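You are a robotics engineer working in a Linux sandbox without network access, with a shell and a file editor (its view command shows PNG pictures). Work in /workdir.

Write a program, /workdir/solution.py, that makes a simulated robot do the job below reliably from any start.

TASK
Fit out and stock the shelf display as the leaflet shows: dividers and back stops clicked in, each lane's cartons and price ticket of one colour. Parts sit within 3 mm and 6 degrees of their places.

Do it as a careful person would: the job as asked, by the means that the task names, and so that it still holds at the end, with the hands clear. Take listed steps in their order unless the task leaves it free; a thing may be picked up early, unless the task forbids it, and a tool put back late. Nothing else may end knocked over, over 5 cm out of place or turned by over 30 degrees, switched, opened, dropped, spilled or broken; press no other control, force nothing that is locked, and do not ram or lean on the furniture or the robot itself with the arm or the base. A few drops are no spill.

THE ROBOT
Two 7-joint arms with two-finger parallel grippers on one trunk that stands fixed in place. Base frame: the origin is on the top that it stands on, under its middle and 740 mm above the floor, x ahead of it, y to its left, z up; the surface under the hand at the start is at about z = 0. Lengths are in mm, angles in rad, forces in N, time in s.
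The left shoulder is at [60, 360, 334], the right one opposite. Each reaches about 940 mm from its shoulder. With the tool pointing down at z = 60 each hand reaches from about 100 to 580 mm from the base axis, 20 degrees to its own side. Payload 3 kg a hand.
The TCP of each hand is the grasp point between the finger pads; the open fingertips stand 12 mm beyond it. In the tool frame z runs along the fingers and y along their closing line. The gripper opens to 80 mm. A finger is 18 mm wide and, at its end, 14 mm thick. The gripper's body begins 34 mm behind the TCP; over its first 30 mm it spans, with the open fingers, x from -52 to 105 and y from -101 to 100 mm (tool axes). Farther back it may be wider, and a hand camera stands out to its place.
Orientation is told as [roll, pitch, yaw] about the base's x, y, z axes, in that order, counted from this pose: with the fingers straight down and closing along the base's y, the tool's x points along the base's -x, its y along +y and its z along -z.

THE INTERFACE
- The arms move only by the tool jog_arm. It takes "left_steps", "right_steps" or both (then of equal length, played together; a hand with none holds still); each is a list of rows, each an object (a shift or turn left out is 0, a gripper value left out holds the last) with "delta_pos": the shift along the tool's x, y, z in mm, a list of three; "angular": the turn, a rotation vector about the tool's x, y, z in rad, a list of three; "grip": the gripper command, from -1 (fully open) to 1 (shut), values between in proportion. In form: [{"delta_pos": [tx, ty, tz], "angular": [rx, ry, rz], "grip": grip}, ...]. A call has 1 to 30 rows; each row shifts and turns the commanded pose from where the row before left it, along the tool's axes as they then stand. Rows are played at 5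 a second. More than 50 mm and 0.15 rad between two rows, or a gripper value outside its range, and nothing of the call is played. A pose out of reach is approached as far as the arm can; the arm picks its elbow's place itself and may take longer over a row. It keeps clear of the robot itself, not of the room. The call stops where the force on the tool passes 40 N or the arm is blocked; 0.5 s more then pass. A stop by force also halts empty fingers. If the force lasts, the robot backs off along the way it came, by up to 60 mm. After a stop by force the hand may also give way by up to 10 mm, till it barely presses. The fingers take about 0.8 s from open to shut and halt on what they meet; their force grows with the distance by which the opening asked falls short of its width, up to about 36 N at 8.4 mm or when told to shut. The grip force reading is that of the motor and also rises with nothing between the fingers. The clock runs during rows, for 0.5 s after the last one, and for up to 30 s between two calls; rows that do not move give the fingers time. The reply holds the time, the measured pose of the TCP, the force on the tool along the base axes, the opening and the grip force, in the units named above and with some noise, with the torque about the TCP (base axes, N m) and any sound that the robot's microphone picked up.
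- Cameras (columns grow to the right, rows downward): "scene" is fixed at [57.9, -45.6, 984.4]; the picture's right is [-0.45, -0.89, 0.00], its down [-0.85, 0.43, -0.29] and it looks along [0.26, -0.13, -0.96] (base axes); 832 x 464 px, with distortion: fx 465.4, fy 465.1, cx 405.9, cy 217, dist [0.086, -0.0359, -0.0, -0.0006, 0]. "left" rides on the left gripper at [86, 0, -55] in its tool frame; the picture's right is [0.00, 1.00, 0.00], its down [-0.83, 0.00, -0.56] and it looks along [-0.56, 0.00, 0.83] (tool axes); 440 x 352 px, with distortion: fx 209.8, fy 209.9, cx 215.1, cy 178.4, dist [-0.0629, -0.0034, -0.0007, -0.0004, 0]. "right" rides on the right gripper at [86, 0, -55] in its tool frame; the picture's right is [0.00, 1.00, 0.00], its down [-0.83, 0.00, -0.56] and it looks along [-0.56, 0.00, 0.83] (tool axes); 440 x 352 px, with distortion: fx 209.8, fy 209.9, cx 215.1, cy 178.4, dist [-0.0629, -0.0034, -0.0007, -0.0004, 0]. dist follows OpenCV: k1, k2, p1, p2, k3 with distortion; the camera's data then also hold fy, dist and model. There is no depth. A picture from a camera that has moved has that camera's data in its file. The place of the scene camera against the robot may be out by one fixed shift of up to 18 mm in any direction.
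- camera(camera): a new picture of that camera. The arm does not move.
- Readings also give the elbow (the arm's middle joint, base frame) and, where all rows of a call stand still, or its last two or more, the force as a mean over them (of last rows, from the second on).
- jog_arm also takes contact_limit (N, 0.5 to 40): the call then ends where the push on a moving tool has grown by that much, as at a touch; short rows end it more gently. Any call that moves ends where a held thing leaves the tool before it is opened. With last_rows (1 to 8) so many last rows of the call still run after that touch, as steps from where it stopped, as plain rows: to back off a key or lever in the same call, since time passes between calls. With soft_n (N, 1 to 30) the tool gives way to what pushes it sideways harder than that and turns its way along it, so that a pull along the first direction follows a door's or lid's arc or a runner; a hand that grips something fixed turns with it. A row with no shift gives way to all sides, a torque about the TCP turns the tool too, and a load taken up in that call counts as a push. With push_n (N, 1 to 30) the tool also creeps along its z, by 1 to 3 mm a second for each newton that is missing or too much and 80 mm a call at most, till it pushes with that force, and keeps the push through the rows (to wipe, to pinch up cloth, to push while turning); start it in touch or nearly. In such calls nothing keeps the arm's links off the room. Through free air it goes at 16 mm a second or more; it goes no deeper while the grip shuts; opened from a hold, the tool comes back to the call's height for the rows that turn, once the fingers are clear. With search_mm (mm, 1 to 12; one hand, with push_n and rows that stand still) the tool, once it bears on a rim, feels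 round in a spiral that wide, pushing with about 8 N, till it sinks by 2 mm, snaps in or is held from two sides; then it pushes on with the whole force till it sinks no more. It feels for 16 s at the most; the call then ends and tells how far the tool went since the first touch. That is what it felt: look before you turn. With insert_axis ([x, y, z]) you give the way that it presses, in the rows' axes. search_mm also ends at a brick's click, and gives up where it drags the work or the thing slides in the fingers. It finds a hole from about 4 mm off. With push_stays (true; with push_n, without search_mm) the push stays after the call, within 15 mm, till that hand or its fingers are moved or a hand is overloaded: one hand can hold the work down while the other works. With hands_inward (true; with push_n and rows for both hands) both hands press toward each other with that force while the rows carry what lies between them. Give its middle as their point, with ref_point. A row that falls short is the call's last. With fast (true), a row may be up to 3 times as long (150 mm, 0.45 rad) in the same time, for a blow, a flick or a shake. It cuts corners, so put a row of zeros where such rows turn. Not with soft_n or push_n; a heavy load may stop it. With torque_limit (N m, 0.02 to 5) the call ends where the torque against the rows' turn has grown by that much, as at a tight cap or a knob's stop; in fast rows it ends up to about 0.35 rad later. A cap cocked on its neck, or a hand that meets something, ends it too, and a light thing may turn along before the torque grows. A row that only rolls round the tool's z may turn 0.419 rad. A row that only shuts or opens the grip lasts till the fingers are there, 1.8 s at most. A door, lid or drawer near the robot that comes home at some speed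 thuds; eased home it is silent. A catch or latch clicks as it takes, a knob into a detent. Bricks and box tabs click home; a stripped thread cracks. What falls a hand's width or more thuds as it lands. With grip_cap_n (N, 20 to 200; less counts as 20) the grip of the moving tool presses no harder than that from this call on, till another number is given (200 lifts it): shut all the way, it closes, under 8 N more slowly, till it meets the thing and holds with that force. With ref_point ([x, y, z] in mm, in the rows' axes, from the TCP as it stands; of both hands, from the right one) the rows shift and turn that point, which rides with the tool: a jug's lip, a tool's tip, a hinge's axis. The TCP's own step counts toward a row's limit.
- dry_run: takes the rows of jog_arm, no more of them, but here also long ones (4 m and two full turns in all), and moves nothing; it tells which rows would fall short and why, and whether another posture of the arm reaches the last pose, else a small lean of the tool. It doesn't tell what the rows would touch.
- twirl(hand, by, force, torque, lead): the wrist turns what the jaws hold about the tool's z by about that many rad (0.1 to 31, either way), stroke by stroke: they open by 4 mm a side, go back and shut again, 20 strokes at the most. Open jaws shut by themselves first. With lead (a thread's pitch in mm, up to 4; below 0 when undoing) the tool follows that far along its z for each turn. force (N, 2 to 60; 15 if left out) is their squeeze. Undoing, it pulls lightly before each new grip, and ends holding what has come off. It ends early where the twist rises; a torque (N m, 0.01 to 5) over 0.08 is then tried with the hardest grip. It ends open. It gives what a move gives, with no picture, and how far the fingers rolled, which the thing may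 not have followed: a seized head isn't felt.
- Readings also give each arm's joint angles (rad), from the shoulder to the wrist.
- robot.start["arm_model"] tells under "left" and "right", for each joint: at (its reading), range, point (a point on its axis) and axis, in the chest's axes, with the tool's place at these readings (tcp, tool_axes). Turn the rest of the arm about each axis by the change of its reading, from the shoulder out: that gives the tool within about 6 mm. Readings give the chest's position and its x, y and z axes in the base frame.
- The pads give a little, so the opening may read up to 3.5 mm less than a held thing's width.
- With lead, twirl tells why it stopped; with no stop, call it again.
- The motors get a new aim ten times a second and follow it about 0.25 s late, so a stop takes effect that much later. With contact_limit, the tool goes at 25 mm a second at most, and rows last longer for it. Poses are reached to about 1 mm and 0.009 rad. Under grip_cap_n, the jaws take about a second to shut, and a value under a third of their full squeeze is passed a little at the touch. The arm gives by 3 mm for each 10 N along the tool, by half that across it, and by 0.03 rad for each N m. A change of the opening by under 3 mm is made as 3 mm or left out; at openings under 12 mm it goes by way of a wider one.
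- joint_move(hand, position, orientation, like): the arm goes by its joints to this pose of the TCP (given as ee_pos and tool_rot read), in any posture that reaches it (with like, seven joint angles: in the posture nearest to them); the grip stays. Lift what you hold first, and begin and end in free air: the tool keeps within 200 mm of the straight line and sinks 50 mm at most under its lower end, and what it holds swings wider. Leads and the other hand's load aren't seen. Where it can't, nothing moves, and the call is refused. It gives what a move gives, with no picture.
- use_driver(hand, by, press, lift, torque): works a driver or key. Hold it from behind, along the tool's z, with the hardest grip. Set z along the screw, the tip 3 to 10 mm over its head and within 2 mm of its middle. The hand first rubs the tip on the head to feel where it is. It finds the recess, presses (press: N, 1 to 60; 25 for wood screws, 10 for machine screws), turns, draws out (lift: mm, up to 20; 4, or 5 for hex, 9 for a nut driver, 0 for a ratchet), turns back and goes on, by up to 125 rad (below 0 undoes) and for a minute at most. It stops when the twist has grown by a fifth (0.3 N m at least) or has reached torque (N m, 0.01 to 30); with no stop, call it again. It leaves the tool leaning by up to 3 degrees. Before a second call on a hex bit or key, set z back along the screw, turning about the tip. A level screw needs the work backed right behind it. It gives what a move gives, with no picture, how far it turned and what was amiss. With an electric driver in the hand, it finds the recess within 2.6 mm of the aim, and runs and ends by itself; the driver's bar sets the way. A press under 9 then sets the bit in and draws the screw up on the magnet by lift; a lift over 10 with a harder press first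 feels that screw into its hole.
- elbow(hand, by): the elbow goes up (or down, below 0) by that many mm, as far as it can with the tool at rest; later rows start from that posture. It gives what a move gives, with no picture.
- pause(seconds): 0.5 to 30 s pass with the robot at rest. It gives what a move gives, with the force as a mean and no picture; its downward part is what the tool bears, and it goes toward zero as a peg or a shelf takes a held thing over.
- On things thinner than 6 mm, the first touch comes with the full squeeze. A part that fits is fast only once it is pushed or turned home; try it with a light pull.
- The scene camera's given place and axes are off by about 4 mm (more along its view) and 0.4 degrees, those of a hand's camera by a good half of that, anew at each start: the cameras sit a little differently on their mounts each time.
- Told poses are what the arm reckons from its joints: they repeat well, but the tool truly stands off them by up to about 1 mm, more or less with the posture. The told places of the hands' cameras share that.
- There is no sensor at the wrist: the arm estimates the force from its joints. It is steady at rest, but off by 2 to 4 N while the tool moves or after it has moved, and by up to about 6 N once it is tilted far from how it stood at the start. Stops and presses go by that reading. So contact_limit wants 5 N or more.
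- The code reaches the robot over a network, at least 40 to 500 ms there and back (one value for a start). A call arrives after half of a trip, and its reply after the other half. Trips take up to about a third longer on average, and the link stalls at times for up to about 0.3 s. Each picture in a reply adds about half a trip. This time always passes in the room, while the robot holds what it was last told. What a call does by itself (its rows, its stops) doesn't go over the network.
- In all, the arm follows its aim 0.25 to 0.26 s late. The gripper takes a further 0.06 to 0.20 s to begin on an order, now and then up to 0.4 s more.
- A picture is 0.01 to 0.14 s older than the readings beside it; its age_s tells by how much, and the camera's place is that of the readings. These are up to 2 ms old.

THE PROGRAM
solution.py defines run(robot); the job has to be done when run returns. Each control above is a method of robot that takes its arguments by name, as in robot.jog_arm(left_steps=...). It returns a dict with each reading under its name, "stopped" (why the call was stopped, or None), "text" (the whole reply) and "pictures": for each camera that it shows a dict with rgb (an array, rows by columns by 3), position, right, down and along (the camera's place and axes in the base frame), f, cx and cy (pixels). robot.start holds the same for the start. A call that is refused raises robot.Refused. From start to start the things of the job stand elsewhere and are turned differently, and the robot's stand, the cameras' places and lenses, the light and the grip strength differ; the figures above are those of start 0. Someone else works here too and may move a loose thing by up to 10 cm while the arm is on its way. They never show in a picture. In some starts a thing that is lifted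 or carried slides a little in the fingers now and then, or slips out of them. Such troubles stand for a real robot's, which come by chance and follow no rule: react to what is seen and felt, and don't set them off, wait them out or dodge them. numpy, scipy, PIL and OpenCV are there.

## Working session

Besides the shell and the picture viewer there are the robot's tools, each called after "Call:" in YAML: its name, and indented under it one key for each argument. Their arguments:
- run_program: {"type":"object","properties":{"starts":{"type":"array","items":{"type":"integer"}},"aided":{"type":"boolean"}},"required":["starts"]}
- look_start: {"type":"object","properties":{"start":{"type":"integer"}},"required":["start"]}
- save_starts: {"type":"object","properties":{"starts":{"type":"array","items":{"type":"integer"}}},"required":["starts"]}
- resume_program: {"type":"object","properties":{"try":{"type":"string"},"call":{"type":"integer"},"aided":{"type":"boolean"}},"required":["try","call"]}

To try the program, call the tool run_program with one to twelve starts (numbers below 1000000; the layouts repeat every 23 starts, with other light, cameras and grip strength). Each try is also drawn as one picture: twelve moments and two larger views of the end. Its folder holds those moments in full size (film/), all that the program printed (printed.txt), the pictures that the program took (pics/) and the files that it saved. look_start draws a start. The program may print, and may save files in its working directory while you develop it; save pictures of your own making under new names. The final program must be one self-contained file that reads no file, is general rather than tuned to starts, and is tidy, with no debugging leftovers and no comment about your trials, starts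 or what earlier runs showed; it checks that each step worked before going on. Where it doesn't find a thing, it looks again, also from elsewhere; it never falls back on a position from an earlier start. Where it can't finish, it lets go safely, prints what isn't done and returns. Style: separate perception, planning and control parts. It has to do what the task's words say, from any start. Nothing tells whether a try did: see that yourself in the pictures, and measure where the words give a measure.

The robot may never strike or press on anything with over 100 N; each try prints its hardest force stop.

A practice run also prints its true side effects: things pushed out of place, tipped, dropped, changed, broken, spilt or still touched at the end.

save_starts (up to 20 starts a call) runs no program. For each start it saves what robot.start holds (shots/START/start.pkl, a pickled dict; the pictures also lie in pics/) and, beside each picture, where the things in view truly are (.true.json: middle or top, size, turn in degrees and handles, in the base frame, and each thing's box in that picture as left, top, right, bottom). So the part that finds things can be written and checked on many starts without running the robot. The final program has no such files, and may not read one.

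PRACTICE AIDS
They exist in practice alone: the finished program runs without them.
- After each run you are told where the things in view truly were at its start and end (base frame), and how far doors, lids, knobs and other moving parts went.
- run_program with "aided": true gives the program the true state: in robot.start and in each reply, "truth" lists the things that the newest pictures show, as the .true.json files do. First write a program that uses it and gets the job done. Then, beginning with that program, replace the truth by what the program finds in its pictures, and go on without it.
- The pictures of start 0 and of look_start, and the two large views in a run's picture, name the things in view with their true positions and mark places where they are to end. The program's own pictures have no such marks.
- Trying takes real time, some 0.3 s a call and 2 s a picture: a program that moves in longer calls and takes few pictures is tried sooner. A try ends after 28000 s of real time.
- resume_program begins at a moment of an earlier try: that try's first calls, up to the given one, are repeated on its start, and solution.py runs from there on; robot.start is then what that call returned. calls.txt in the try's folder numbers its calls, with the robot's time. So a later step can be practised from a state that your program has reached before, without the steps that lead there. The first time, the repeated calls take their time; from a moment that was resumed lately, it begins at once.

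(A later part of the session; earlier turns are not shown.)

```bash
cd /workdir; cat src/e_workplace.py src/e_zwatch.py src/l_job.py
```

```text
# =============================================================================
# PERCEPTION: what is known of the workplace
# =============================================================================

BENCH_FRONT, BENCH_MIDDLE = -85.0, (350.0, -300.0, 0.0)
TALLEST = 270.0  # nothing on the bench stands higher than this
TALLEST_PART = 140.0
TALLEST_LOOSE = 90.0


@dataclass(eq=False)
class Part:
    kind: Kind
    colour: str
    pose: np.ndarray
    seat: Seat = None
    mishaps: Counter = field(default_factory=Counter)  # for each hand and grasp
    moves: int = 0

    @property
    def edges(self):
        return self.kind.edges[self.colour]

    @property
    def name(self):
        return self.kind.name if len(self.kind.colours) == 1 else f"{self.colour} {self.kind.name}"

    def boxes(self):
        return self.kind.boxes.at(self.pose)

    def middle(self):
        return apply(self.pose, self.kind.middle)

    def is_loose(self):
        """Whether it is neither in its seat nor in a clip."""
        return not self.seat and (self.kind in (CARTON, STOP) or not is_upright(self.pose))


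class Workplace:
    """The bench and the things on it, as the pictures have shown them."""

    def __init__(self):
        self.ahead = self.right = 0.0
        self.leaflet = self.lanes = None
        self.boards, self.homes = {}, {}  # their poses now, and before the robot slid them
        self.parts, self.lost = [], []
        self.out_of_reach = []  # hands, and the spots that they have failed to get to

    @property
    def base(self):
        return self.boards[BASE]

    def left(self):
        """Where the kit ends to the left; other people's things may stand beyond."""
        return max(board.plate.at(where).corners()[..., 1].max() for board, where in self.boards.items()) + 25

    def room(self, height=0.0):
        """Walls, leaflet and the bench, filled to a height; what is not known is taken to be full."""
        known = not self.missing()
        left = self.left() if known else -2500
        boxes = Boxes.spanning((BENCH_FRONT, 1500, -2500, 2500, -100, height if known else TALLEST_PART),
                               (self.ahead, 1500, -2500, 2500, 0, 2000), (-1000, 1500, -2500, self.right, 0, 2000),
                               (170, 400, left, 2500, 0, 75), (400, 1500, left, 2500, 0, TALLEST))
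        return boxes + LEAFLET_BOXES.at(self.leaflet) if known else boxes

    def things(self, without=(), fine=True):
        """The boards and the parts."""
        boards = [(BASE_BULK if board is BASE and not fine else board.boxes).at(where)
                  for board, where in self.boards.items() if board not in without]
        return Boxes.joined(boards + [part.boxes() for part in self.parts if part not in without])

    def candidates(self, seat):
        return [part for part in self.parts
                if part.kind is seat.kind and part.colour == seat.colour(self.lanes) and not part.seat]

    def open_seats(self, seats):
        return [seat for seat in seats if all(part.seat is not seat for part in self.parts)]

    def board_under(self, point):
        return next((board for board, where in self.boards.items()
                     if board.plate.at(where).distance((point[0], point[1], 1.0))[0] <= 0), None)

    def riders(self, board):
        return [part for part in self.parts if self.board_under(part.middle()) is board]

    def fixtures(self, board):
        """The parts that sit fast on a board: clicked into the base, or upright in a holder's clips."""
        if board is BASE:
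            return [part for part in self.parts if part.seat and part.kind.clicks]
        return [part for part in self.riders(board) if part.kind not in (STOP, CARTON) and is_upright(part.pose)]

    def model(self, board):
        """The edges and boxes of a board with its fixtures."""
        fixed = [(part, inverse(self.boards[board]) @ part.pose) for part in self.fixtures(board)]
        return (Edges.joined([BASE_EDGES] * (board is BASE) + [part.edges.at(where) for part, where in fixed]),
                Boxes.joined([board.boxes] + [part.kind.boxes.at(where) for part, where in fixed]))

    def move(self, board, where):
        """Notes a new pose of a board, and of the parts that ride on it."""
        where = flat_pose(*where[:2, 3], yaw_of(where))
        for part in self.riders(board):
            part.pose = where @ inverse(self.boards[board]) @ part.pose
        self.boards[board] = where

    def lose(self, part):
        part.seat = None
        self.parts = [other for other in self.parts if other is not part]
        self.lost.append(part)

    def note(self, part, where, seat=None):
        part.pose, part.seat = where, seat
        self.parts = [other for other in self.parts if other is not part] + [part]
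        self.lost = [other for other in self.lost if other is not part]

    def without(self, parts):
        other = copy.copy(self)
        other.parts = [part for part in self.parts if part not in parts]
        return other

    def after_move(self, board, where):
        other = copy.copy(self)
        other.parts, other.boards = [copy.copy(part) for part in self.parts], dict(self.boards)
        other.move(board, where)
        return other

    def floor_at(self, point):
        """The height of what a thing would lie on there, or None beyond the kit's part of the bench."""
        if not (BENCH_FRONT < point[0] < self.ahead and self.right < point[1] < 640):
            return None
        board = self.board_under(point)
        return board.height if board else 0.0

    def holder_height(self, point):
        """The same for a thing that stands on a holder, wherever that may be."""
        return None if self.floor_at(point) is None else BOARD

    def is_open_ground(self, point):
        """Whether a part of the kit could be at this spot."""
        spot = np.array([point[0], point[1], 30.0])
        return (self.floor_at(point) is not None and point[1] < self.left() + 100
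                and LEAFLET_BOXES.at(self.leaflet).distance(spot).min() > 5)

    def note_walls(self, views):
        """The walls stand where the bench is seen to end, and beyond wherever the arms have been."""
        arms = np.vstack([sphere_places(hand, views[0].joints[hand]) for hand in HANDS])
        radius = np.tile(SPHERES[:, 3], 2)
        ahead, right = bench_ends(views)
        self.ahead, self.right = max(ahead, (arms[:, 0] + radius).max()), min(right, (arms[:, 1] - radius).min())

    def read_survey(self, views):
        """Finds the kit as it was laid out; loose parts that are not found count as lost."""
        self.leaflet, self.lanes = find_leaflet(views)
        headers = find_loose(views, HEADER, "yellow", HEADER.rests[:1], self.holder_height, Boxes())[:2]
        racks = [where @ like @ inverse(RACK.stands[-1][1]) for _, where in headers for like in HEADER.likenesses]
        stops = find_loose(views, STOP, "purple", STOP.rests[:1], self.holder_height, Boxes())[:3]
        trays = [where @ inverse(stand) for _, where in stops for stand in TRAY_STOPS]
        poses = {BASE: find_base(views), RACK: find_holder(holder_model(RACK), racks, views),
                 TRAY: find_holder(holder_model(TRAY), trays, views)}
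        self.boards = {board: where for board, where in poses.items() if where is not None}
        self.homes = dict(self.boards)
        self.parts = [Part(kind, kind.colours[0], where @ stand)
                      for board, where in self.boards.items() for kind, stand in board.stands]
        tickets = [part for part in self.parts if part.kind is TICKET]
        for ticket, colour in zip(tickets, ticket_colours(views, [part.pose for part in tickets], self.things(tickets))):
            ticket.colour = colour
        self.lost = []
        for kind, colour, count in [(STOP, "purple", 3)] + [(CARTON, colour, 2) for colour in LANE_COLOURS]:
            found = find_loose(views, kind, colour, kind.rests, self.floor_at, self.things())
            found = [Part(kind, colour, where) for score, where in found[:count] if score > 0.12]
            self.parts += found
            self.lost += [Part(kind, colour, pose(BENCH_MIDDLE)) for _ in range(count - len(found))]

    def missing(self):
        """What has not been found and cannot be done without."""
        return ["leaflet"] * (self.leaflet is None) + [board.name for board in (BASE, RACK, TRAY) if board not in self.boards]

    def marks(self):
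        """Things that stand flat and sharp enough to calibrate the cameras on."""
        return ([(BASE_EDGES[::2] if board is BASE else holder_model(board)[0], where) for board, where in self.boards.items()]
                + [(part.edges, part.pose) for part in self.parts if part.kind is CARTON and part.pose[2, 2] > 0.999])


# =============================================================================
# PERCEPTION: keeping up with what moves
# =============================================================================

ENOUGH_EDGES = 30
FOUND = 0.15  # the least score of a part that is found anew
NEIGHBOURHOOD = 150.0
FREE_STANDING = [(STOP, "purple")] + [(CARTON, colour) for colour in LANE_COLOURS]


@dataclass
class Sighting(Fit):
    """A part's fit, and how well the colours bear it out; that is 0 for pale parts."""
    tint: float

    def is_above(self, match):
        return self.seen >= ENOUGH_EDGES and self.match >= match

    def is_below(self, match):
        return self.seen >= ENOUGH_EDGES and self.match < match

    def is_gone(self):
        return self.is_below(0.25) and self.tint <= 0


class Watch:
    """Keeps what is known of the workplace in step with new pictures."""

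    def __init__(self, place):
        self.place = place

    def locate(self, part, views, doubt, free=False):
        """Fits a part near its known pose; one that does not stand squarely, or is `free`, may also tilt."""
        kind, where, others = part.kind, part.pose, self.place.things([part])
        doubts = (doubt, doubt, 2 * doubt / kind.size[:2].max(), min(doubt, 4.0), *[min(doubt / 35, 0.12)] * 2)
        count = 6 if free or where[2, 2] < 0.99999 else 3
        for _ in range(4 if count == 6 else 1):
            found = fit(part.edges, kind.boxes, where, views, doubts[:count], ALL_MOVES[:count], others)
            where, is_steady = found.pose, not differ(kind, where, found.pose, 1.0, 0.03)
            if is_steady:
                break
        where = right_way_up(views, part, where, others)
        tint = 0.0 if part.colour == "white" else agreement(views, kind, part.colour, where, others)
        return Sighting(where if free else self._settled(kind, where), found.match, found.seen, tint)

    def review(self, part, views):
        """A sighting of a part near where it was put, unless it is seen much better farther off."""
        near, far = self.locate(part, views, 1.5), self.locate(part, views, 5.0, free=True)
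        return far if far.is_above(near.match + 0.15) else near

    def _settled(self, kind, where):
        """The pose in which the part rests squarely on what is under it, if that is near."""
        rest, middle = kind.rest_of(where), apply(where, kind.middle)
        square = flat_pose(0, 0, yaw_of(where @ inverse(rest)), self.place.floor_at(middle) or 0.0) @ rest
        square = shifted(square, (middle - apply(square, kind.middle)) * (1, 1, 0))
        return where if differ(kind, where, square, 1.8, 0.06) else square

    def locate_board(self, board, views, doubt):
        """A board's pose as these pictures give it, its height included; None if they show that it is not there."""
        place, where, fixed = self.place, self.place.boards[board], self.place.fixtures(board)
        if board is not BASE and not fixed:
            return where
        model, others = place.model(board), place.things([board] + fixed)
        near, far = (fit(*model, where, views, (by, by, by / 120, 0.8), LEVEL_MOVES, others) for by in (1.5, doubt))
        found = far if far.match > 1.15 * near.match else near
        if found.seen < 2 * ENOUGH_EDGES:
            return where
        if found.match < 0.3:
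            return None
        place.move(board, found.pose)
        return found.pose

    def _find_board(self, board, views):
        """Looks all over for a board that someone has moved; a holder is known by the coloured parts in its clips."""
        place, before = self.place, self.place.boards[board]
        if board is BASE:
            return find_base(views)
        guesses = [where @ like @ inverse(part.pose) @ before for part in place.fixtures(board) if part.colour != "white"
                   for _, where in find_loose(views, part.kind, part.colour, part.kind.rests[:1], place.holder_height, Boxes())
                   for like in part.kind.likenesses]
        return find_holder(place.model(board), [guess for guess in guesses
                                                if np.all(np.array(apart(before, guess)) < (150, 1.5))], views)

    def locate_held(self, part, held, view, lead):
        """A part's pose in the tool's frame. It counts as having slid down if that matches better by `lead`."""
        (x, y, z), tcp, where = view.tool[:3, :3].T, view.tool[:3, 3], view.tool @ held
        others = self.place.things()

        def fitted(guess, direction, shift, turn):
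            moves = np.array([[*direction, 0, 0, 0], [0, 0, 0, *y], [*np.cross(y, direction), 0, 0, 0], [*y, 0, 0, 0],
                              [0, 0, 0, *x], [0, 0, 0, *z]])
            doubts = (shift, turn, 0.9, 0.8, 0.012, 0.012)
            return fit(part.edges, part.kind.boxes, guess, [view], doubts, moves, others, tcp)

        still = fitted(where, unit(np.cross(y, apply(where, part.kind.middle) - view.eye)), 1.5, 0.02)
        if still.seen < ENOUGH_EDGES:
            return held
        down = unit(y * y[2] - Z)
        slid = [fitted(shifted(where, by * down), down, 4.0, 0.15) for by in (3, 10, 17)]
        slid = [one for one in slid if one.seen >= ENOUGH_EDGES and one.match > still.match + lead
                and part.kind.boxes.at(one.pose).distance(apply(view.tool, PAD_POINTS)).min() < 0]
        return inverse(view.tool) @ max(slid, key=lambda one: one.match, default=still).pose

    def locate_offered(self, part, where, view, giving):
        """The pose of a part that the other hand holds out."""
        return fit(part.edges, part.kind.boxes, where, [view], (3, 3, 0.03, 3, 0.03, 0.03), ALL_MOVES, giving).pose

    def surprises(self, view, point):
        """Spots near a point where a picture misses a free-standing part, or shows one where none is known."""
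        place = self.place
        spots = [part.middle() for part in place.parts if (part.kind, part.colour) in FREE_STANDING and not part.seat
                 and is_near(part.middle(), point) and self.locate(part, [view], 4.0).is_gone()]
        known = Boxes.joined(part.boxes() for part in place.parts).grown(6.0)
        rest = view.without(known)
        known += (LEAFLET_BOXES.at(place.leaflet) + BASE_BULK.at(place.base) + FOOT_ROOM).grown(15.0)
        for _, colour in FREE_STANDING:
            patches = cv2.morphologyEx((rest.votes(colour) > 0.8).astype(np.uint8), cv2.MORPH_OPEN, np.ones((7, 7)))
            _, _, stats, centres = cv2.connectedComponentsWithStats(patches)
            for area, centre in zip(stats[1:, cv2.CC_STAT_AREA], centres[1:]):
                spot = view.at_height(centre, 30.0)
                size = area * (np.linalg.norm(spot - view.eye) / view.focal[0]) ** 2
                if (size > 700 and is_near(spot, point) and place.is_open_ground(spot)
                        and not known.blocks(view.eye, spot[None])[0]):
                    spots.append(spot)
        return spots

    def update(self, views, point):
        """Goes by pictures from several sides of a point: finds the boards and the parts there anew."""
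        place = self.place
        for board, before in list(place.boards.items()):
            if self.locate_board(board, views, 8.0) is None and (where := self._find_board(board, views)) is not None:
                place.move(board, where)
                place.homes[board] = place.boards[board] @ inverse(before) @ place.homes[board]
        sightings = {part: self.review(part, views) if part.seat else self.locate(part, views, 6.0)
                     for part in place.parts if is_near(part.middle(), point, 90.0)}
        for part, found in sightings.items():
            if found.is_above(0.45) and (not part.seat or has_strayed(part, found.pose)):
                place.note(part, found.pose)
        doubtful = {part: found for part, found in sightings.items()
                    if found.is_gone() or found.is_below(0.45) and not part.seat and part.colour != "white"}
        unseen = [part for part in place.parts if (part.kind, part.colour) in FREE_STANDING and not part.seat
                  and not (part in sightings and sightings[part].seen >= ENOUGH_EDGES)]
        for part in self._search(views, doubtful, unseen):
            if part in doubtful and doubtful[part].is_gone() and doubtful[part].is_below(0.15):
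                place.lose(part)

    def _search(self, views, doubtful, unseen):
        """Looks for lost and doubtful parts wherever no other is known; returns those that were not found."""
        place, sought = self.place, self.place.lost + list(doubtful) + unseen
        known = Boxes.joined(part.boxes() for part in place.parts if part not in doubtful)
        views = [view.without(known.grown(3.0)) for view in views]
        for kind, colour in dict.fromkeys((part.kind, part.colour) for part in sought):
            for score, where in find_loose(views, kind, colour, kind.rests, place.floor_at, known):
                owners = [part for part in sought if (part.kind, part.colour) == (kind, colour)]
                if not owners or not place.is_open_ground(where[:3, 3]) or kind.boxes.at(where).gap(known) < -3:
                    continue
                part = min(owners, key=lambda one: misplacement(kind, one.pose, where)[0] + 500 * (one in unseen))
                to_beat = 1.3 * doubtful[part].match * doubtful[part].tint if part in doubtful else 0.0
                if score > max(to_beat, FOUND * (1 + (part in unseen))):
                    sought.remove(part)
                    if not part.seat or has_strayed(part, where):
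                        place.note(part, right_way_up(views, part, where, known))
        return sought


def right_way_up(views, part, where, others):
    """A lying part's outline leaves open which end is its top; its print tells."""
    if part.kind.heading and not is_upright(where) and print_lead(views, part.kind, part.colour, where, others) < -0.02:
        return where @ part.kind.upside_down
    return where


def is_near(spot, point, more=0.0):
    return np.linalg.norm((spot - point)[:2]) < NEIGHBOURHOOD + more


def has_strayed(part, where, is_rough=False):
    """Whether a part that is seen at this pose has left its place; one that is still in its socket is right."""
    return differ(part.kind, part.pose, where, *((4.2, 0.14) if part.kind.rim or is_rough else (2.7, 0.09)))


def differ(kind, a, b, distance, angle):
    """Whether two poses of a part lie farther apart than this."""
    return bool(np.any(np.array(misplacement(kind, a, b)) > (distance, angle)))


# =============================================================================
# THE JOB
# =============================================================================

MOST_SETBACKS = 10  # for each of the leaflet's steps
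MOST_DRAGS = 6
SWEEPS = np.linspace((950, 1080), (190, 310), 4).T  # where the cameras go, counted from the wall on the right


class Job:
    def __init__(self, robot):
        self.rig, self.place = Rig(robot), Workplace()
        self.arms, self.watch = Arms(self.rig, self.place), Watch(self.place)
        self.handler = Handler(self.arms, self.watch)
        self.first_views = [self.rig.view(hand, robot.start["pictures"][hand]) for hand in HANDS]
        self.drags = 0

    def run(self):
        self.survey()
        if self.place.missing():
            print(f"Nothing is done, as this was not found: {', '.join(self.place.missing())}.")
        else:
            self.assemble()

    def survey(self):
        """Finds the kit, from more places if need be, and calibrates the cameras on it."""
        rig, place, views = self.rig, self.place, self.first_views
        self._calibrate(views, {view.hand: rough_mount(view, rig.told_mount[view.hand]) for view in views}, [])
        place.note_walls(views)
        for hand in HANDS:
            self.arms.rise(hand, TALLEST + 50)
        for columns in SWEEPS:
            views += self.arms.sweep(place.right + columns)
            place.note_walls(views)
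            place.read_survey(views)
            if place.marks():
                self._calibrate(views, rig.mount, place.marks())
                place.read_survey(views)
            if not place.missing() and not place.lost:
                break

    def _calibrate(self, views, mounts, marks):
        self.rig.mount = calibrate(views, mounts, marks, self.place.things() if marks else Boxes())
        for view in views:
            view.mount_at(self.rig.mount[view.hand])

    def assemble(self):
        """Goes through the leaflet's steps, looks the display over, and makes good what is amiss."""
        for _ in range(2):
            for step in STEPS:
                self.fill(step)
            self.attempt(self.look_again, self.place.base[:3, 3])
            if not self.place.open_seats(SEATS):
                break
        if self.arms.hold:
            self.attempt(self.handler.let_go)
        for hand in HANDS:
            self.attempt(self.arms.park, hand)
        for seat in self.place.open_seats(SEATS):
            print(f"Not done: the {seat.kind.name} at {seat.pose[:2, 3]} on the base.")

    def fill(self, step):
        """Fills the seats of one step."""
        place, setbacks, may_drag, may_search = self.place, 0, True, True
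        for _ in range(6 * len(step) + MOST_SETBACKS):
            seats = place.open_seats(step)
            if self.arms.hold:
                way = way_to_leave(place, self.arms.hold) if self.arms.hold.tries < 10 else None
                done = self.attempt(self.handler.leave, *way) if way else self.attempt(self.handler.let_go)
            elif not seats or setbacks >= MOST_SETBACKS:
                return
            else:
                early = early_drag(place) if may_drag and self.drags < MOST_DRAGS else None
                carry = early or next_carry(place, seats) or freeing_drag(place, seats) or rescue(place, seats)
                if carry:
                    done = self.attempt(self.handler.drag if carry.slide else self.handler.carry, carry)
                elif may_search:
                    done = self.attempt(self.search, seats)
                else:
                    return
                self.drags += bool(early)
                may_drag, may_search = bool(early) or not done, bool(carry)
            setbacks += not done

    def attempt(self, action, *arguments):
        """Tries an action; after a setback the hands draw back and the cameras look again."""
        try:
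            action(*arguments)
            return True
        except Setback as setback:
            print(setback)
            point = setback.point
        for _ in range(3):
            try:
                self.arms.check_hold()
                self.handler.withdraw()
                if point is not None:
                    self.look_again(point)
                break
            except Setback as setback:
                print(setback)
                point = point if setback.point is None else setback.point
        return False

    def look_again(self, point):
        """Looks at a spot from three sides, and over the whole bench if a part is missing there."""
        views = self.arms.look_round(point, 290, (0.0, 2.1, -2.1))
        self.watch.update(views, point)
        if self.place.lost:
            self.watch.update(views + self.arms.sweep(self.place.right + SWEEPS[0]), point)

    def search(self, seats):
        """With no way to go on, looks from nearer and from other sides at the parts needed, and on the boards."""
        place = self.place
        needed = dict.fromkeys(place.lost + [part for seat in seats for part in place.candidates(seat)])
        points = [part.middle() for part in needed] + [where[:3, 3] for where in place.boards.values()]
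        for k, point in enumerate(points):
            if place.lost or k < len(needed):
                self.watch.update(self.arms.look_round(point, 230, (1.05, np.pi, -1.05)), point)


def run(robot):
    Job(robot).run()
```

```bash
cd /workdir; cat src/k_handler.py; cat dev/load.py dev/hook.py dev/drop.py dev/build.sh dev/sb.sh
```

```text
# =============================================================================
# CONTROL: taking, passing on and leaving parts
# =============================================================================

TOUCH = 8.0  # N
GENTLE_GRIP, FULL_GRIP = 20, 200
OVERSHOOT = 2.0  # of a finger that opens from a hold
LONGEST_SLIDE = 24.0  # by which a part may sit higher in the fingers than it seems to


class Handler:
    """Handles the parts, looking before each step and checking after it."""

    def __init__(self, arms, watch):
        self.arms, self.watch, self.rig, self.place = arms, watch, arms.rig, arms.place
        self.way_down = {}
        self.alarms = 0

    def carry(self, carry):
        part, take = carry.source.part, carry.take
        self._grip(carry.source, take, functools.partial(self._locate, part))
        held = inverse(self.rig.tool(take.hand)) @ part.pose
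        if self.rig.opening(take.hand) < take.grasp.width + 2.5:
            held = squared(held, take.grasp)
        self.arms.take_hold(Hold(part, take.hand, held, take.grasp, carry.target))
        self.place.parts.remove(part)
        part.moves += 1
        self._lift()
        if carry.handover:
            self._pass_on(carry.handover, carry.leave)
        self.leave(carry.target, carry.leave)

    def drag(self, carry):
        """Slides a board over the bench."""
        def locate(views, doubt):
            return self._locate_board(board, views[-1], doubt) @ carry.source.on_board

        hand, board = carry.take.hand, carry.source.board
        self._grip(carry.source, carry.take, locate)
        grip = inverse(carry.slide[0]) @ self.rig.aim[hand]
        self.rig.jog(hand, *[where @ grip for where in carry.slide[1:]], step=3)
        self.rig.jog(hand, self.rig.corrected(hand, carry.slide[-1] @ grip), step=2)
        self.rig.jog(hand, rest=3, soft_n=3)
        self.place.move(board, self.rig.tool(hand) @ inverse(grip))
        self.rig.set_fingers(hand, carry.leave.opening)
        self.way_down[hand] = carry.leave.tools
        self.withdraw()
        self._locate_board(board, self.arms.look(hand), 8.0)

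    def leave(self, station, access):
        """Puts the held part down, or into its socket or clip."""
        hold, hand = self.arms.hold, access.hand
        hold.tries += 1
        self._arrive(access)
        where = self._look_to_leave(station, 6.0)
        if np.any(np.array(apart(where @ inverse(hold.pose), access.tools[-1])) > (3.0, 0.04)):
            raise Setback(f"the {hold.part.name} needs another way down")
        tools = moved_along(access.tools, where @ inverse(hold.pose))
        upper, lower = cut_at_hover(tools, hand_boxes(hold.grasp.span) + hold.boxes(), self.place.things(), 6.5)
        self._come_down(hand, upper, station)
        where = self._look_to_leave(station, 2.5)
        tools = moved_along(upper[-1:] + lower, where @ inverse(hold.pose))
        if not self._insert(tools, station):
            self._check_reach(hand, station)
            hold.misses += 1
            hold.part.mishaps[hand, hold.grasp] += 1
            raise Setback(f"the {hold.part.name} did not go home")
        opening = max(access.opening, self.rig.opening(hand) + 3.3)
        if hold.part.kind is CARTON:
            self._rise_clear(hand, opening)
        self.rig.set_fingers(hand, opening)
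        self.arms.hold = None
        self.place.note(hold.part, shifted(where, (station.where[2, 3] - where[2, 3]) * Z), station.seat)
        self.withdraw(upper[-1][2, 3])
        self._check_left(hold.part, self.arms.look(hand))
        self.withdraw()
        self.alarms = 0

    def let_go(self):
        """Lowers the held part till it touches something, and lets go of it."""
        hold, start = self.arms.hold, self.rig.aim[self.arms.hold.hand]
        self.way_down[hold.hand] = [start]
        self.rig.jog(hold.hand, shifted(start, -self.arms.load().corners()[..., 2].min() * Z), step=5, contact_limit=TOUCH)
        self.rig.set_fingers(hold.hand, hold.grasp.span + 2 * TAKING_PLAY)
        self.arms.drop_hold("had to be let go")

    def withdraw(self, height=np.inf):
        """Takes each hand back up the way it came, at first straight up; it stays below `height` if that is given."""
        for hand, tools in list(self.way_down.items()):
            here = self.rig.aim[hand]
            above = [tool for tool in tools[::-1] if here[2, 3] + 2 < tool[2, 3] <= height + 0.1]
            if above:
                first = shifted(here, min(above[0][2, 3] - here[2, 3], 25) * Z)
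                self.rig.jog(hand, first, step=5, contact_limit=25)
                self.rig.jog(hand, *above)
            if height == np.inf:
                del self.way_down[hand]

    def _arrive(self, access):
        hand = access.hand
        self.arms.park(other_hand(hand))
        effort = np.linalg.norm((access.joints - self.rig.joints(hand)) * JOINT_SWEEP, axis=1) / 4000
        self.arms.go(hand, access.joints[np.argmin(access.costs + effort)])

    def _check_reach(self, hand, station):
        if self.rig.is_cramped:
            self.place.out_of_reach.append((hand, station.where[:3, 3]))
            raise Setback(f"the {hand} arm is too cramped to get down with the {station.part.name}")

    def _rise_clear(self, hand, opening):
        """The fingers overshoot as they open, so between two cartons they first rise just clear of their tops."""
        cartons = Boxes.joined(part.boxes() for part in self.place.parts if part.kind is CARTON)
        fingers = finger_boxes(opening + 2 * OVERSHOOT)
        tools = [shifted(self.rig.aim[hand], rise * Z) for rise in range(13)]
        clear = next((tool for tool in tools if fingers.at(tool).gap(cartons) > 2.4), tools[0])
        if clear is not tools[0]:
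            self.rig.jog(hand, clear, step=3)

    def _come_down(self, hand, tools, station):
        self.way_down[hand] = tools
        if not self.rig.jog(hand, *tools[1:], step=5, contact_limit=1.5 * TOUCH):
            self._check_reach(hand, station)
            raise Setback(f"the {hand} hand was stopped on its way down", self.rig.tool(hand)[:3, 3])

    def _lower(self, hand, tools):
        """Follows the poses in short stages that make up for the arm's lag; tells whether nothing was touched."""
        return all(self.rig.jog(hand, self.rig.corrected(hand, tool), step=4, contact_limit=TOUCH)
                   for tool in spaced(tools, 14))

    def _locate(self, part, views, doubt):
        """A part's pose by all these pictures, if the newest still shows it there."""
        if self.watch.locate(part, views[-1:], doubt).is_below(0.28):
            raise Setback(f"the {part.name} is not seen where it was", part.middle())
        part.pose = self.watch.locate(part, views, doubt).pose
        return part.pose

    def _locate_board(self, board, view, doubt):
        where = self.watch.locate_board(board, [view], doubt)
        if where is None:
            raise Setback(f"the {board.name} is not seen where it was", self.place.boards[board][:3, 3])
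        return where

    def _check_surroundings(self, view, where):
        """Asks for a new look if something near the work has moved, but not over and over for the same step."""
        spots = self.watch.surprises(view, where[:3, 3]) if self.alarms < 2 else []
        if spots:
            self.alarms += 1
            raise Setback("something has moved", spots[0])

    def _grip(self, station, access, locate):
        """Goes down to a thing, locating it on the way, and shuts the fingers on it."""
        def look_for_goal(doubt, leeway):
            views.append(self.arms.look(hand))
            tool = locate(views, doubt) @ access.grasp.tool
            self._check_surroundings(views[-1], station.where)
            if np.any(np.array(apart(tool, access.tools[-1])) > leeway):
                raise Setback(f"the {part.name} needs another grasp")
            return tool

        hand, part, views = access.hand, station.part, []
        self.rig.set_fingers(hand, access.opening, grip_cap_n=GENTLE_GRIP if part.kind in (CARTON, TICKET) else FULL_GRIP)
        part.mishaps[hand, access.grasp] += 1
        self._arrive(access)
        goal = look_for_goal(5.0, (4.0, 0.08))
        upper, lower = cut_at_hover(moved_along(access.tools, goal), hand_boxes(access.opening), self.place.things(), 8.5)
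        self._come_down(hand, upper, station)
        goal = look_for_goal(3.0, (6.0, 0.12))
        self._lower(hand, moved_along(upper[-1:] + lower, goal))
        reached = apart(self.rig.tool(hand), goal)[0] < 3.5
        if reached:
            self.rig.set_fingers(hand, 0)
        else:
            self._check_reach(hand, station)
        if not (reached and self.arms.is_gripping(hand, access.grasp)):
            self.rig.set_fingers(hand, access.opening)
            raise Setback(f"the fingers missed the {part.name}", part.middle())
        part.mishaps[hand, access.grasp] -= 1

    def _lift(self):
        hold = self.arms.hold
        free = self.rig.jog(hold.hand, shifted(self.rig.aim[hold.hand], 12 * Z), step=3, contact_limit=2 * TOUCH)
        self.arms.check_hold()
        if not free:
            self.rig.set_fingers(hold.hand, hold.grasp.span + 2 * TAKING_PLAY)
            self.arms.hold = None
            self.place.note(hold.part, hold.part.pose)
            hold.part.mishaps[hold.hand, hold.grasp] += 1
            raise Setback(f"the {hold.part.name} does not come free", hold.part.middle())
        self.withdraw()
        self.arms.check_hold()

    def _pass_on(self, handover, access):
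        hold, grasp = self.arms.hold, access.grasp
        giver, taker = hold.hand, access.hand
        self.arms.go(giver, handover.giver)
        self.arms.check_hold()
        hold.pose = self.watch.locate_held(hold.part, hold.pose, self.rig.look(giver), 0.18)
        if handover_room(hold.true_grasp(), grasp) < 3:
            raise Setback(f"the {hold.part.name} cannot be passed on as it is held")
        self.rig.set_fingers(taker, grasp.width + 14, grip_cap_n=GENTLE_GRIP)
        self.arms.go(taker, handover.taker)
        stand_off = self.rig.aim[taker]
        where = self.rig.tool(giver) @ hold.pose
        for back in (STAND_OFF, 28):
            self.rig.jog(taker, backed(where @ grasp.tool, back), step=4, contact_limit=TOUCH)
            giving = hand_boxes(hold.grasp.width).at(self.rig.tool(giver))
            where = self.watch.locate_offered(hold.part, where, self.rig.look(taker), giving)
        reached = self._lower(taker, [backed(where @ grasp.tool, back) for back in (28, 0)])
        if reached:
            self.rig.set_fingers(taker, 0, grip_cap_n=GENTLE_GRIP if hold.part.kind in (CARTON, TICKET) else FULL_GRIP)
        if not (reached and self.arms.is_gripping(taker, grasp)):
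            self.rig.set_fingers(taker, grasp.width + 14)
            self.rig.jog(taker, stand_off, step=5)
            hold.part.mishaps[giver, hold.grasp] += 1
            raise Setback(f"the {taker} hand missed the {hold.part.name}")
        self.rig.set_fingers(giver, hold.grasp.width + 14)
        held = squared(inverse(self.rig.tool(taker)) @ where, grasp)
        self.arms.take_hold(Hold(hold.part, taker, held, grasp, hold.target))
        self.rig.jog(giver, backed(self.rig.aim[giver], STAND_OFF), step=5, contact_limit=2 * TOUCH)
        self.arms.check_hold()

    def _look_to_leave(self, station, doubt):
        """Where a picture shows the held part's place; how the part is held is measured anew."""
        hold = self.arms.hold
        self.arms.check_hold()
        view = self.rig.look(hold.hand)
        hold.pose = self.watch.locate_held(hold.part, hold.pose, view, 0.08 if hold.misses else 0.18)
        view = view.without(self.arms.load().grown(1.0))
        where = self._locate_board(station.board, view, doubt) @ station.on_board if station.board else station.where
        self._check_surroundings(view, where)
        return where

    def _insert(self, tools, station):
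        """Lowers the held part along the tool poses till it bears, and presses it home; tells whether it got there."""
        hold, goal, rim, snaps = self.arms.hold, tools[-1], station.rim, self.rig.snaps
        hand, clicks = hold.hand, bool(station.seat) and hold.part.kind.clicks

        def height():
            return self.rig.tool(hand)[2, 3] - goal[2, 3]

        over = [shifted(goal, (rim + lift) * Z) for lift in (4.5, 1.5)]
        if self._lower(hand, [tool for tool in tools if tool[2, 3] > over[0][2, 3]] + over):
            self.rig.jog(hand, self.rig.corrected(hand, shifted(goal, -LONGEST_SLIDE * Z)), step=2, contact_limit=TOUCH)
        is_in = not hold.has_slid() and abs(height()) < rim - 2.5
        for force in (10, 18, 28) if clicks else (8, 10) if rim else ():
            if self.rig.snaps > snaps if clicks else is_in and height() < 1.3:
                break
            if height() < rim + 8:
                is_in |= self.rig.press(hand, force, search=not is_in)
                is_in |= (clicks or not hold.has_slid()) and abs(height()) < rim - 2.5
        self.arms.check_hold()
        if clicks:
            return self.rig.snaps > snaps or is_in and abs(height()) < 0.7
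        return is_in if rim else height() < 3.5

    def _check_left(self, part, view):
        """Makes sure that a part has stayed where it was put."""
        found = self.watch.review(part, [view])
        if found.is_below(0.22) or found.is_above(0.4) and has_strayed(part, found.pose, is_rough=True):
            raise Setback(f"the {part.name} is not seen to stand as it was put", part.middle())


def squared(held, grasp):
    """A part's pose in the tool's frame once the pads have turned it square and centred it."""
    k = np.abs(held[1, :3]).argmax()
    sine = np.cross(held[:3, k] * np.sign(held[1, k]), Y)
    held = pose(turn=rot_of(unit(sine) * np.arcsin(np.linalg.norm(sine)))) @ held
    return shifted(held, -apply(held, grasp.tool[:3, 3])[1] * Y)


def moved_along(tools, goal):
    """The tool poses, all shifted and turned on the spot as the last one is to reach the goal."""
    shift, turn = goal[:3, 3] - tools[-1][:3, 3], goal[:3, :3] @ tools[-1][:3, :3].T
    return [pose(tool[:3, 3] + shift, turn @ tool[:3, :3]) for tool in tools]


def cut_at_hover(tools, body, things, room):
    """A way down in two parts, cut where the body first comes within `room` of the things."""
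    for k, ends in enumerate(zip(tools, tools[1:]), 1):
        chain = spaced(ends, 3)
        for hover, tool in zip(chain, chain[1:]):
            if body.at(tool).gap(things) < room:
                return tools[:k] + [hover], tools[k:]
    return tools, tools[-1:]
import glob,pickle,sys,time,json
_src=''.join(open(f).read() for f in sorted(glob.glob('/workdir/src/*.py')))
open('/tmp/_all.py','w').write(_src)
exec(compile(_src,'/tmp/_all.py','exec'))
np.set_printoptions(precision=2,suppress=True,linewidth=170)
def rundir(run): return glob.glob(f'/workdir/runs/{run:03d}_*')[0] if isinstance(run,int) else f'/workdir/runs/{run[0]:03d}_start{run[1]}'
def log(run): return pickle.load(open(rundir(run)+'/log.pkl','rb'))
def startof(run): return int(rundir(run).split('start')[-1].split('_')[0])
def shots(run):
    S=pickle.load(open(rundir(run)+'/shots.pkl','rb'))
    for s in S:
        if s['rgb'].ndim<3: s['rgb']=cv2.imdecode(s['rgb'],1)
    return S
def start(s): return pickle.load(open(f'/workdir/shots/{s}/start.pkl','rb'))
def toolof(rd,h): return pose(rd[h+'_ee_pos'],Rotation.from_euler('xyz',rd[h+'_tool_rot']).as_matrix()@TOOL_DOWN)
class _R: pass
def rigof(st):
    r=_R(); r.start=st; return Rig(r)
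def viewsof(run,calib=True,S=None,ncal=10):
    S=shots(run) if S is None else S
    if isinstance(run,int) and run<10: g=rigof(start(startof(run)))
    else: g=rigof({**S[0]['read'],'pictures':{'left':S[0],'right':S[1]}})
    V=[]
    for s in S:
        if s['cam']=='scene': continue
        g.reply=s['read']; v=g.view(s['cam'],s); v.truth=s['truth']; v.tag=s.get('tag'); v.call=s.get('call'); V.append(v)
    if calib:
        for h in HANDS:
            W=[v for v in V[:ncal] if v.hand==h and v.opening>60]
            if W: g.mount[h]=rough_mount(W[0],g.told_mount[h])
        g.mount=calibrate([v for v in V[:ncal] if v.opening>60],g.mount,[])
        for v in V: v.mount_at(g.mount[v.hand])
    return g,V
def save(ims,cols,name='/tmp/v.png'):
    ims=list(ims)
    H=max(i.shape[0] for i in ims);W=max(i.shape[1] for i in ims)
    ims=[np.pad(i,((0,H-i.shape[0]),(0,W-i.shape[1]),(0,0))) for i in ims]
    while len(ims)%cols: ims.append(np.zeros_like(ims[0]))
    cv2.imwrite(name,np.vstack([np.hstack(ims[i:i+cols]) for i in range(0,len(ims),cols)])[:,:,::-1])
def draw(v,trs=(),sc=3,crop=None,gain=1.3,text=None):
    im=cv2.resize((np.clip(v.rgb/255*gain,0,1)**.8*255).astype(np.uint8),None,fx=sc,fy=sc,interpolation=cv2.INTER_CUBIC)
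    for t in trs:
        for p,m in zip(t.pixel,t.matched()):
            cv2.circle(im,tuple(np.round(((p+.5)*sc-.5)*16).astype(int)),16 if sc>1.5 else 8,(0,255,0) if m>.4 else (255,0,0),-1,cv2.LINE_AA,4)
    if crop: im=im[int(max(crop[2],0)*sc):int(crop[3]*sc),int(max(crop[0],0)*sc):int(crop[1]*sc)]
    im=np.ascontiguousarray(im[::-1,::-1])
    if text is not None: cv2.putText(im,str(text),(4,16),0,.5,(255,255,0),1,cv2.LINE_AA)
    return im
def P(T): return None if T is None else np.array([*T[:3,3],np.degrees(yaw_of(T)),np.degrees(np.arccos(min(T[2,2],1)))]).round(1)
def D(T): return np.array([*T[:3,3],*np.degrees(rotvec_of(T[:3,:3]))]).round(2)
def layout(n):
    d=pickle.load(open(f'/workdir/dev/lay/{n}.pkl','rb')); W=Workplace(); K={k.name:k for k in (DIVIDER,STOP,FENCE,CARTON,TICKET,HEADER)}
    W.__dict__.update(_boards(d)); W.parts=[Part(K[k],c,T) for k,c,T in d['parts']]; return W
def _boards(d):
    d=dict(d); B={b.name:b for b in (BASE,RACK,TRAY)}
    if 'boards' in d:
        for k in ('boards','homes'): d[k]={B[n]:T for n,T in d[k].items()}
    else:
        d['boards']={b:d.pop(n) for n,b in B.items()}; d['homes']=dict(d['boards']); d.pop('base_home',None)
    return d
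def filled(W,seats):
    for seat in seats:
        W=W.without(W.candidates(seat)[:1]); W.parts.append(Part(seat.kind,seat.colour(W.lanes),W.base@seat.pose,seat))
    return W
KINDS={k.name:k for k in (DIVIDER,STOP,FENCE,CARTON,TICKET,HEADER)}
def states(run): return pickle.load(open(rundir(run)+'/states.pkl','rb'))
def placeof(state):
    W=Workplace(); d=_boards(state['place'])
    for key in('parts','lost'): d[key]=[Part(KINDS[k],c,T,None if s is None else SEATS[s]) for k,c,T,s in d[key]]
    W.__dict__.update(d); return W
class Run:
    """lazy views of a traced run, by call number"""
    def __init__(s,run):
        s.S=pickle.load(open(rundir(run)+'/shots.pkl','rb')); s.st=states(run); s.by={x['call']:x for x in s.S[2:]}
        a=[dict(x,rgb=cv2.imdecode(x['rgb'],1)) for x in s.S[:2]]
        s.rig=rigof({**a[0]['read'],'pictures':{'left':a[0],'right':a[1]}}); s.rig.mount=s.st[min(s.st)]['mount']; s.first=a
        s.trace=open(rundir(run)+'/trace.txt').read().split('\n')
    def view(s,call):
        x=s.by[call]; s.rig.reply=x['read']; v=s.rig.view(x['cam'],dict(x,rgb=cv2.imdecode(x['rgb'],1))); v.truth=x['truth']; v.call=call; return v
    def calls(s,a,b): return [c for c in s.by if a<=c<=b]
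    def place(s,call): return placeof(s.st[max(k for k in s.st if k<=call)])
def truepose(t,kind): return pose(np.array(t['centre'])-kind.middle,rot_z(np.radians(t['yaw'])))
def overlay(v,part,where,others=Boxes(),**k):
    return draw(v,[Traces(v,part.edges.at(where),others+part.kind.boxes.at(where),3)],**k)


import pickle as _pk, time as _tm, traceback as _tb
np.set_printoptions(precision=1,suppress=True,linewidth=170)
class _Rec:
    def __init__(s,r):
        s._r=r; s.start=r.start; s.Refused=r.Refused; s.last=r.start; s.shots=[]; s.n=0; s.log=[]; s.truth=r.start.get('truth')
        if not all(h in (r.start.get('pictures') or {}) for h in HANDS):
            s.start=s.last=dict(r.pause(seconds=0.5)); s.start['pictures']={h:r.camera(camera=h)['pictures'][h] for h in HANDS}; s.n=3
        for h in HANDS: s._keep(h,s.start)
    def _keep(s,c,r):
        d=dict(r['pictures'][c]); d['rgb']=cv2.imencode('.png',d['rgb'])[1]; d.update(cam=c,truth=r.get('truth'),call=s.n,tag=TAG[0],read={k:v for k,v in s.last.items() if k not in('pictures','truth')}); s.shots.append(d)
    def __getattr__(s,k):
        f=getattr(s._r,k)
        def g(**a):
            try: r=f(**a)
            except s.Refused as e: print('refused',s.n,k,str(e)[:200],np.round(a.get('like',0),2)); raise
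            s.n+=1
            if k=='camera': s._keep(a['camera'],r); s.truth=r.get('truth')
            elif k!='dry_run': s.last=r; s.log.append((s.n,k,a,{k:v for k,v in r.items() if k not in('pictures','truth')}))
            return r
        return g
TAG=['']
_run=run
def run(robot):
    rec=_Rec(robot); t0=_tm.time(); c0=_tm.process_time()
    try: _run(rec)
    except _Cap: _print('CAPPED')
    except Exception: _print(_tb.format_exc()[-700:])
    finally:
        _pk.dump(rec.shots,open('shots.pkl','wb')); _pk.dump(rec.log,open('log.pkl','wb')); _print('real %.0f cpu %.0f sim %.0f calls %d setbacks %d open %d'%(_tm.time()-t0,_tm.process_time()-c0,rec.last['t'],rec.n,len(_SB),len(_LEFT)))

# ---- development: lets parts fall on purpose, to practise the recovery ----
_DR=dict(rng=None,mode=None,done=set()); _CAP[0]=45
_ODDS={'carton':.35,'back stop':.3,'divider':.15,'fence':.25,'ticket':.25}
def _slip(arms):
    rig=arms.rig; hand=arms.hold.hand; _DR['mode']=None
    note('DROP',arms.hold.part.name,_P(rig.tool(hand)@arms.hold.pose))
    rig.set_fingers(hand,rig.opening(hand)+8); rig.set_fingers(hand,0)
def _plan_drop(s):
    if _DR['rng'] is None: _DR['rng']=np.random.default_rng(int(_J[0].first_views[0].rgb.sum())+_SEED)
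    r=_DR['rng']; p=s.arms.hold.part; _DR['mode']=None
    if p not in _DR['done'] and r.random()<_ODDS.get(p.kind.name,0):
        u=r.random(); _DR['mode']=['up',r.uniform(.1,1)] if u<.6 else ['hop',r.integers(1,4)]
    _DR['done'].add(p)
_SEED=0
_wrap(Handler,'_lift',before=_plan_drop)
def _drop_up(s,*a):
    m=_DR['mode']; h=s.arms.hold
    if m and m[0]=='up' and h and h.hand in s.way_down:
        aim=s.rig.aim[h.hand]; ch=spaced([aim]+[t for t in s.way_down[h.hand][::-1] if t[2,3]>aim[2,3]+2],5)
        s.rig.jog(h.hand,*ch[1:max(int(m[1]*len(ch)),2)]); _slip(s.arms)
_wrap(Handler,'withdraw',before=_drop_up)
def _drop_hop(s,m_,r,hand,*a):
    m=_DR['mode']
    if m and m[0]=='hop' and s.hold and s.hold.hand==hand:
        m[1]-=1
        if m[1]<=0: _slip(s)
_wrap(Arms,'_hop',after=_drop_hop)
#!/bin/bash
# build.sh [extra.py ...]  -> development build with tracing
cd /workdir; cat src/*.py dev/trace.py "$@" dev/hook.py > solution.py; python3 -m py_compile solution.py && echo built
#!/bin/bash
# sb.sh RUN START [maxlines]
grep -E "SETBACK|CHANGED|FIND|DROP|SEARCH|HANDOVER|Not done" /workdir/runs/$(printf %03d $1)_start$2/trace.txt | sed -E 's/^ *([0-9]+) +[0-9.]+ +/\1 /; s/SETBACK (the )?/! /; s/CHANGED/=/; s/PRINT //; s/([0-9])\.[0-9]?([] ])/\1\2/g; s/ +/ /g; s/\[ /[/g; s/ \]/]/g; s/ -> .*HANDOVER.*/ HO/; s/ on the base.//' | sed "s, | true, T,; s, dyaw,,; s, tilt,,; s,; the commanded.*,," | grep -v "Not done" | awk '/slipped/ && d {d=0; next} {d=/DROP/; print}' | awk '{k=$0; sub(/^[0-9]+ /,"",k); if (k==p) n++; else {if(n) printf " x%d",n+1; n=0; printf "\n%s",$0}; p=k} END{print ""}' | head -${3:-40}
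```

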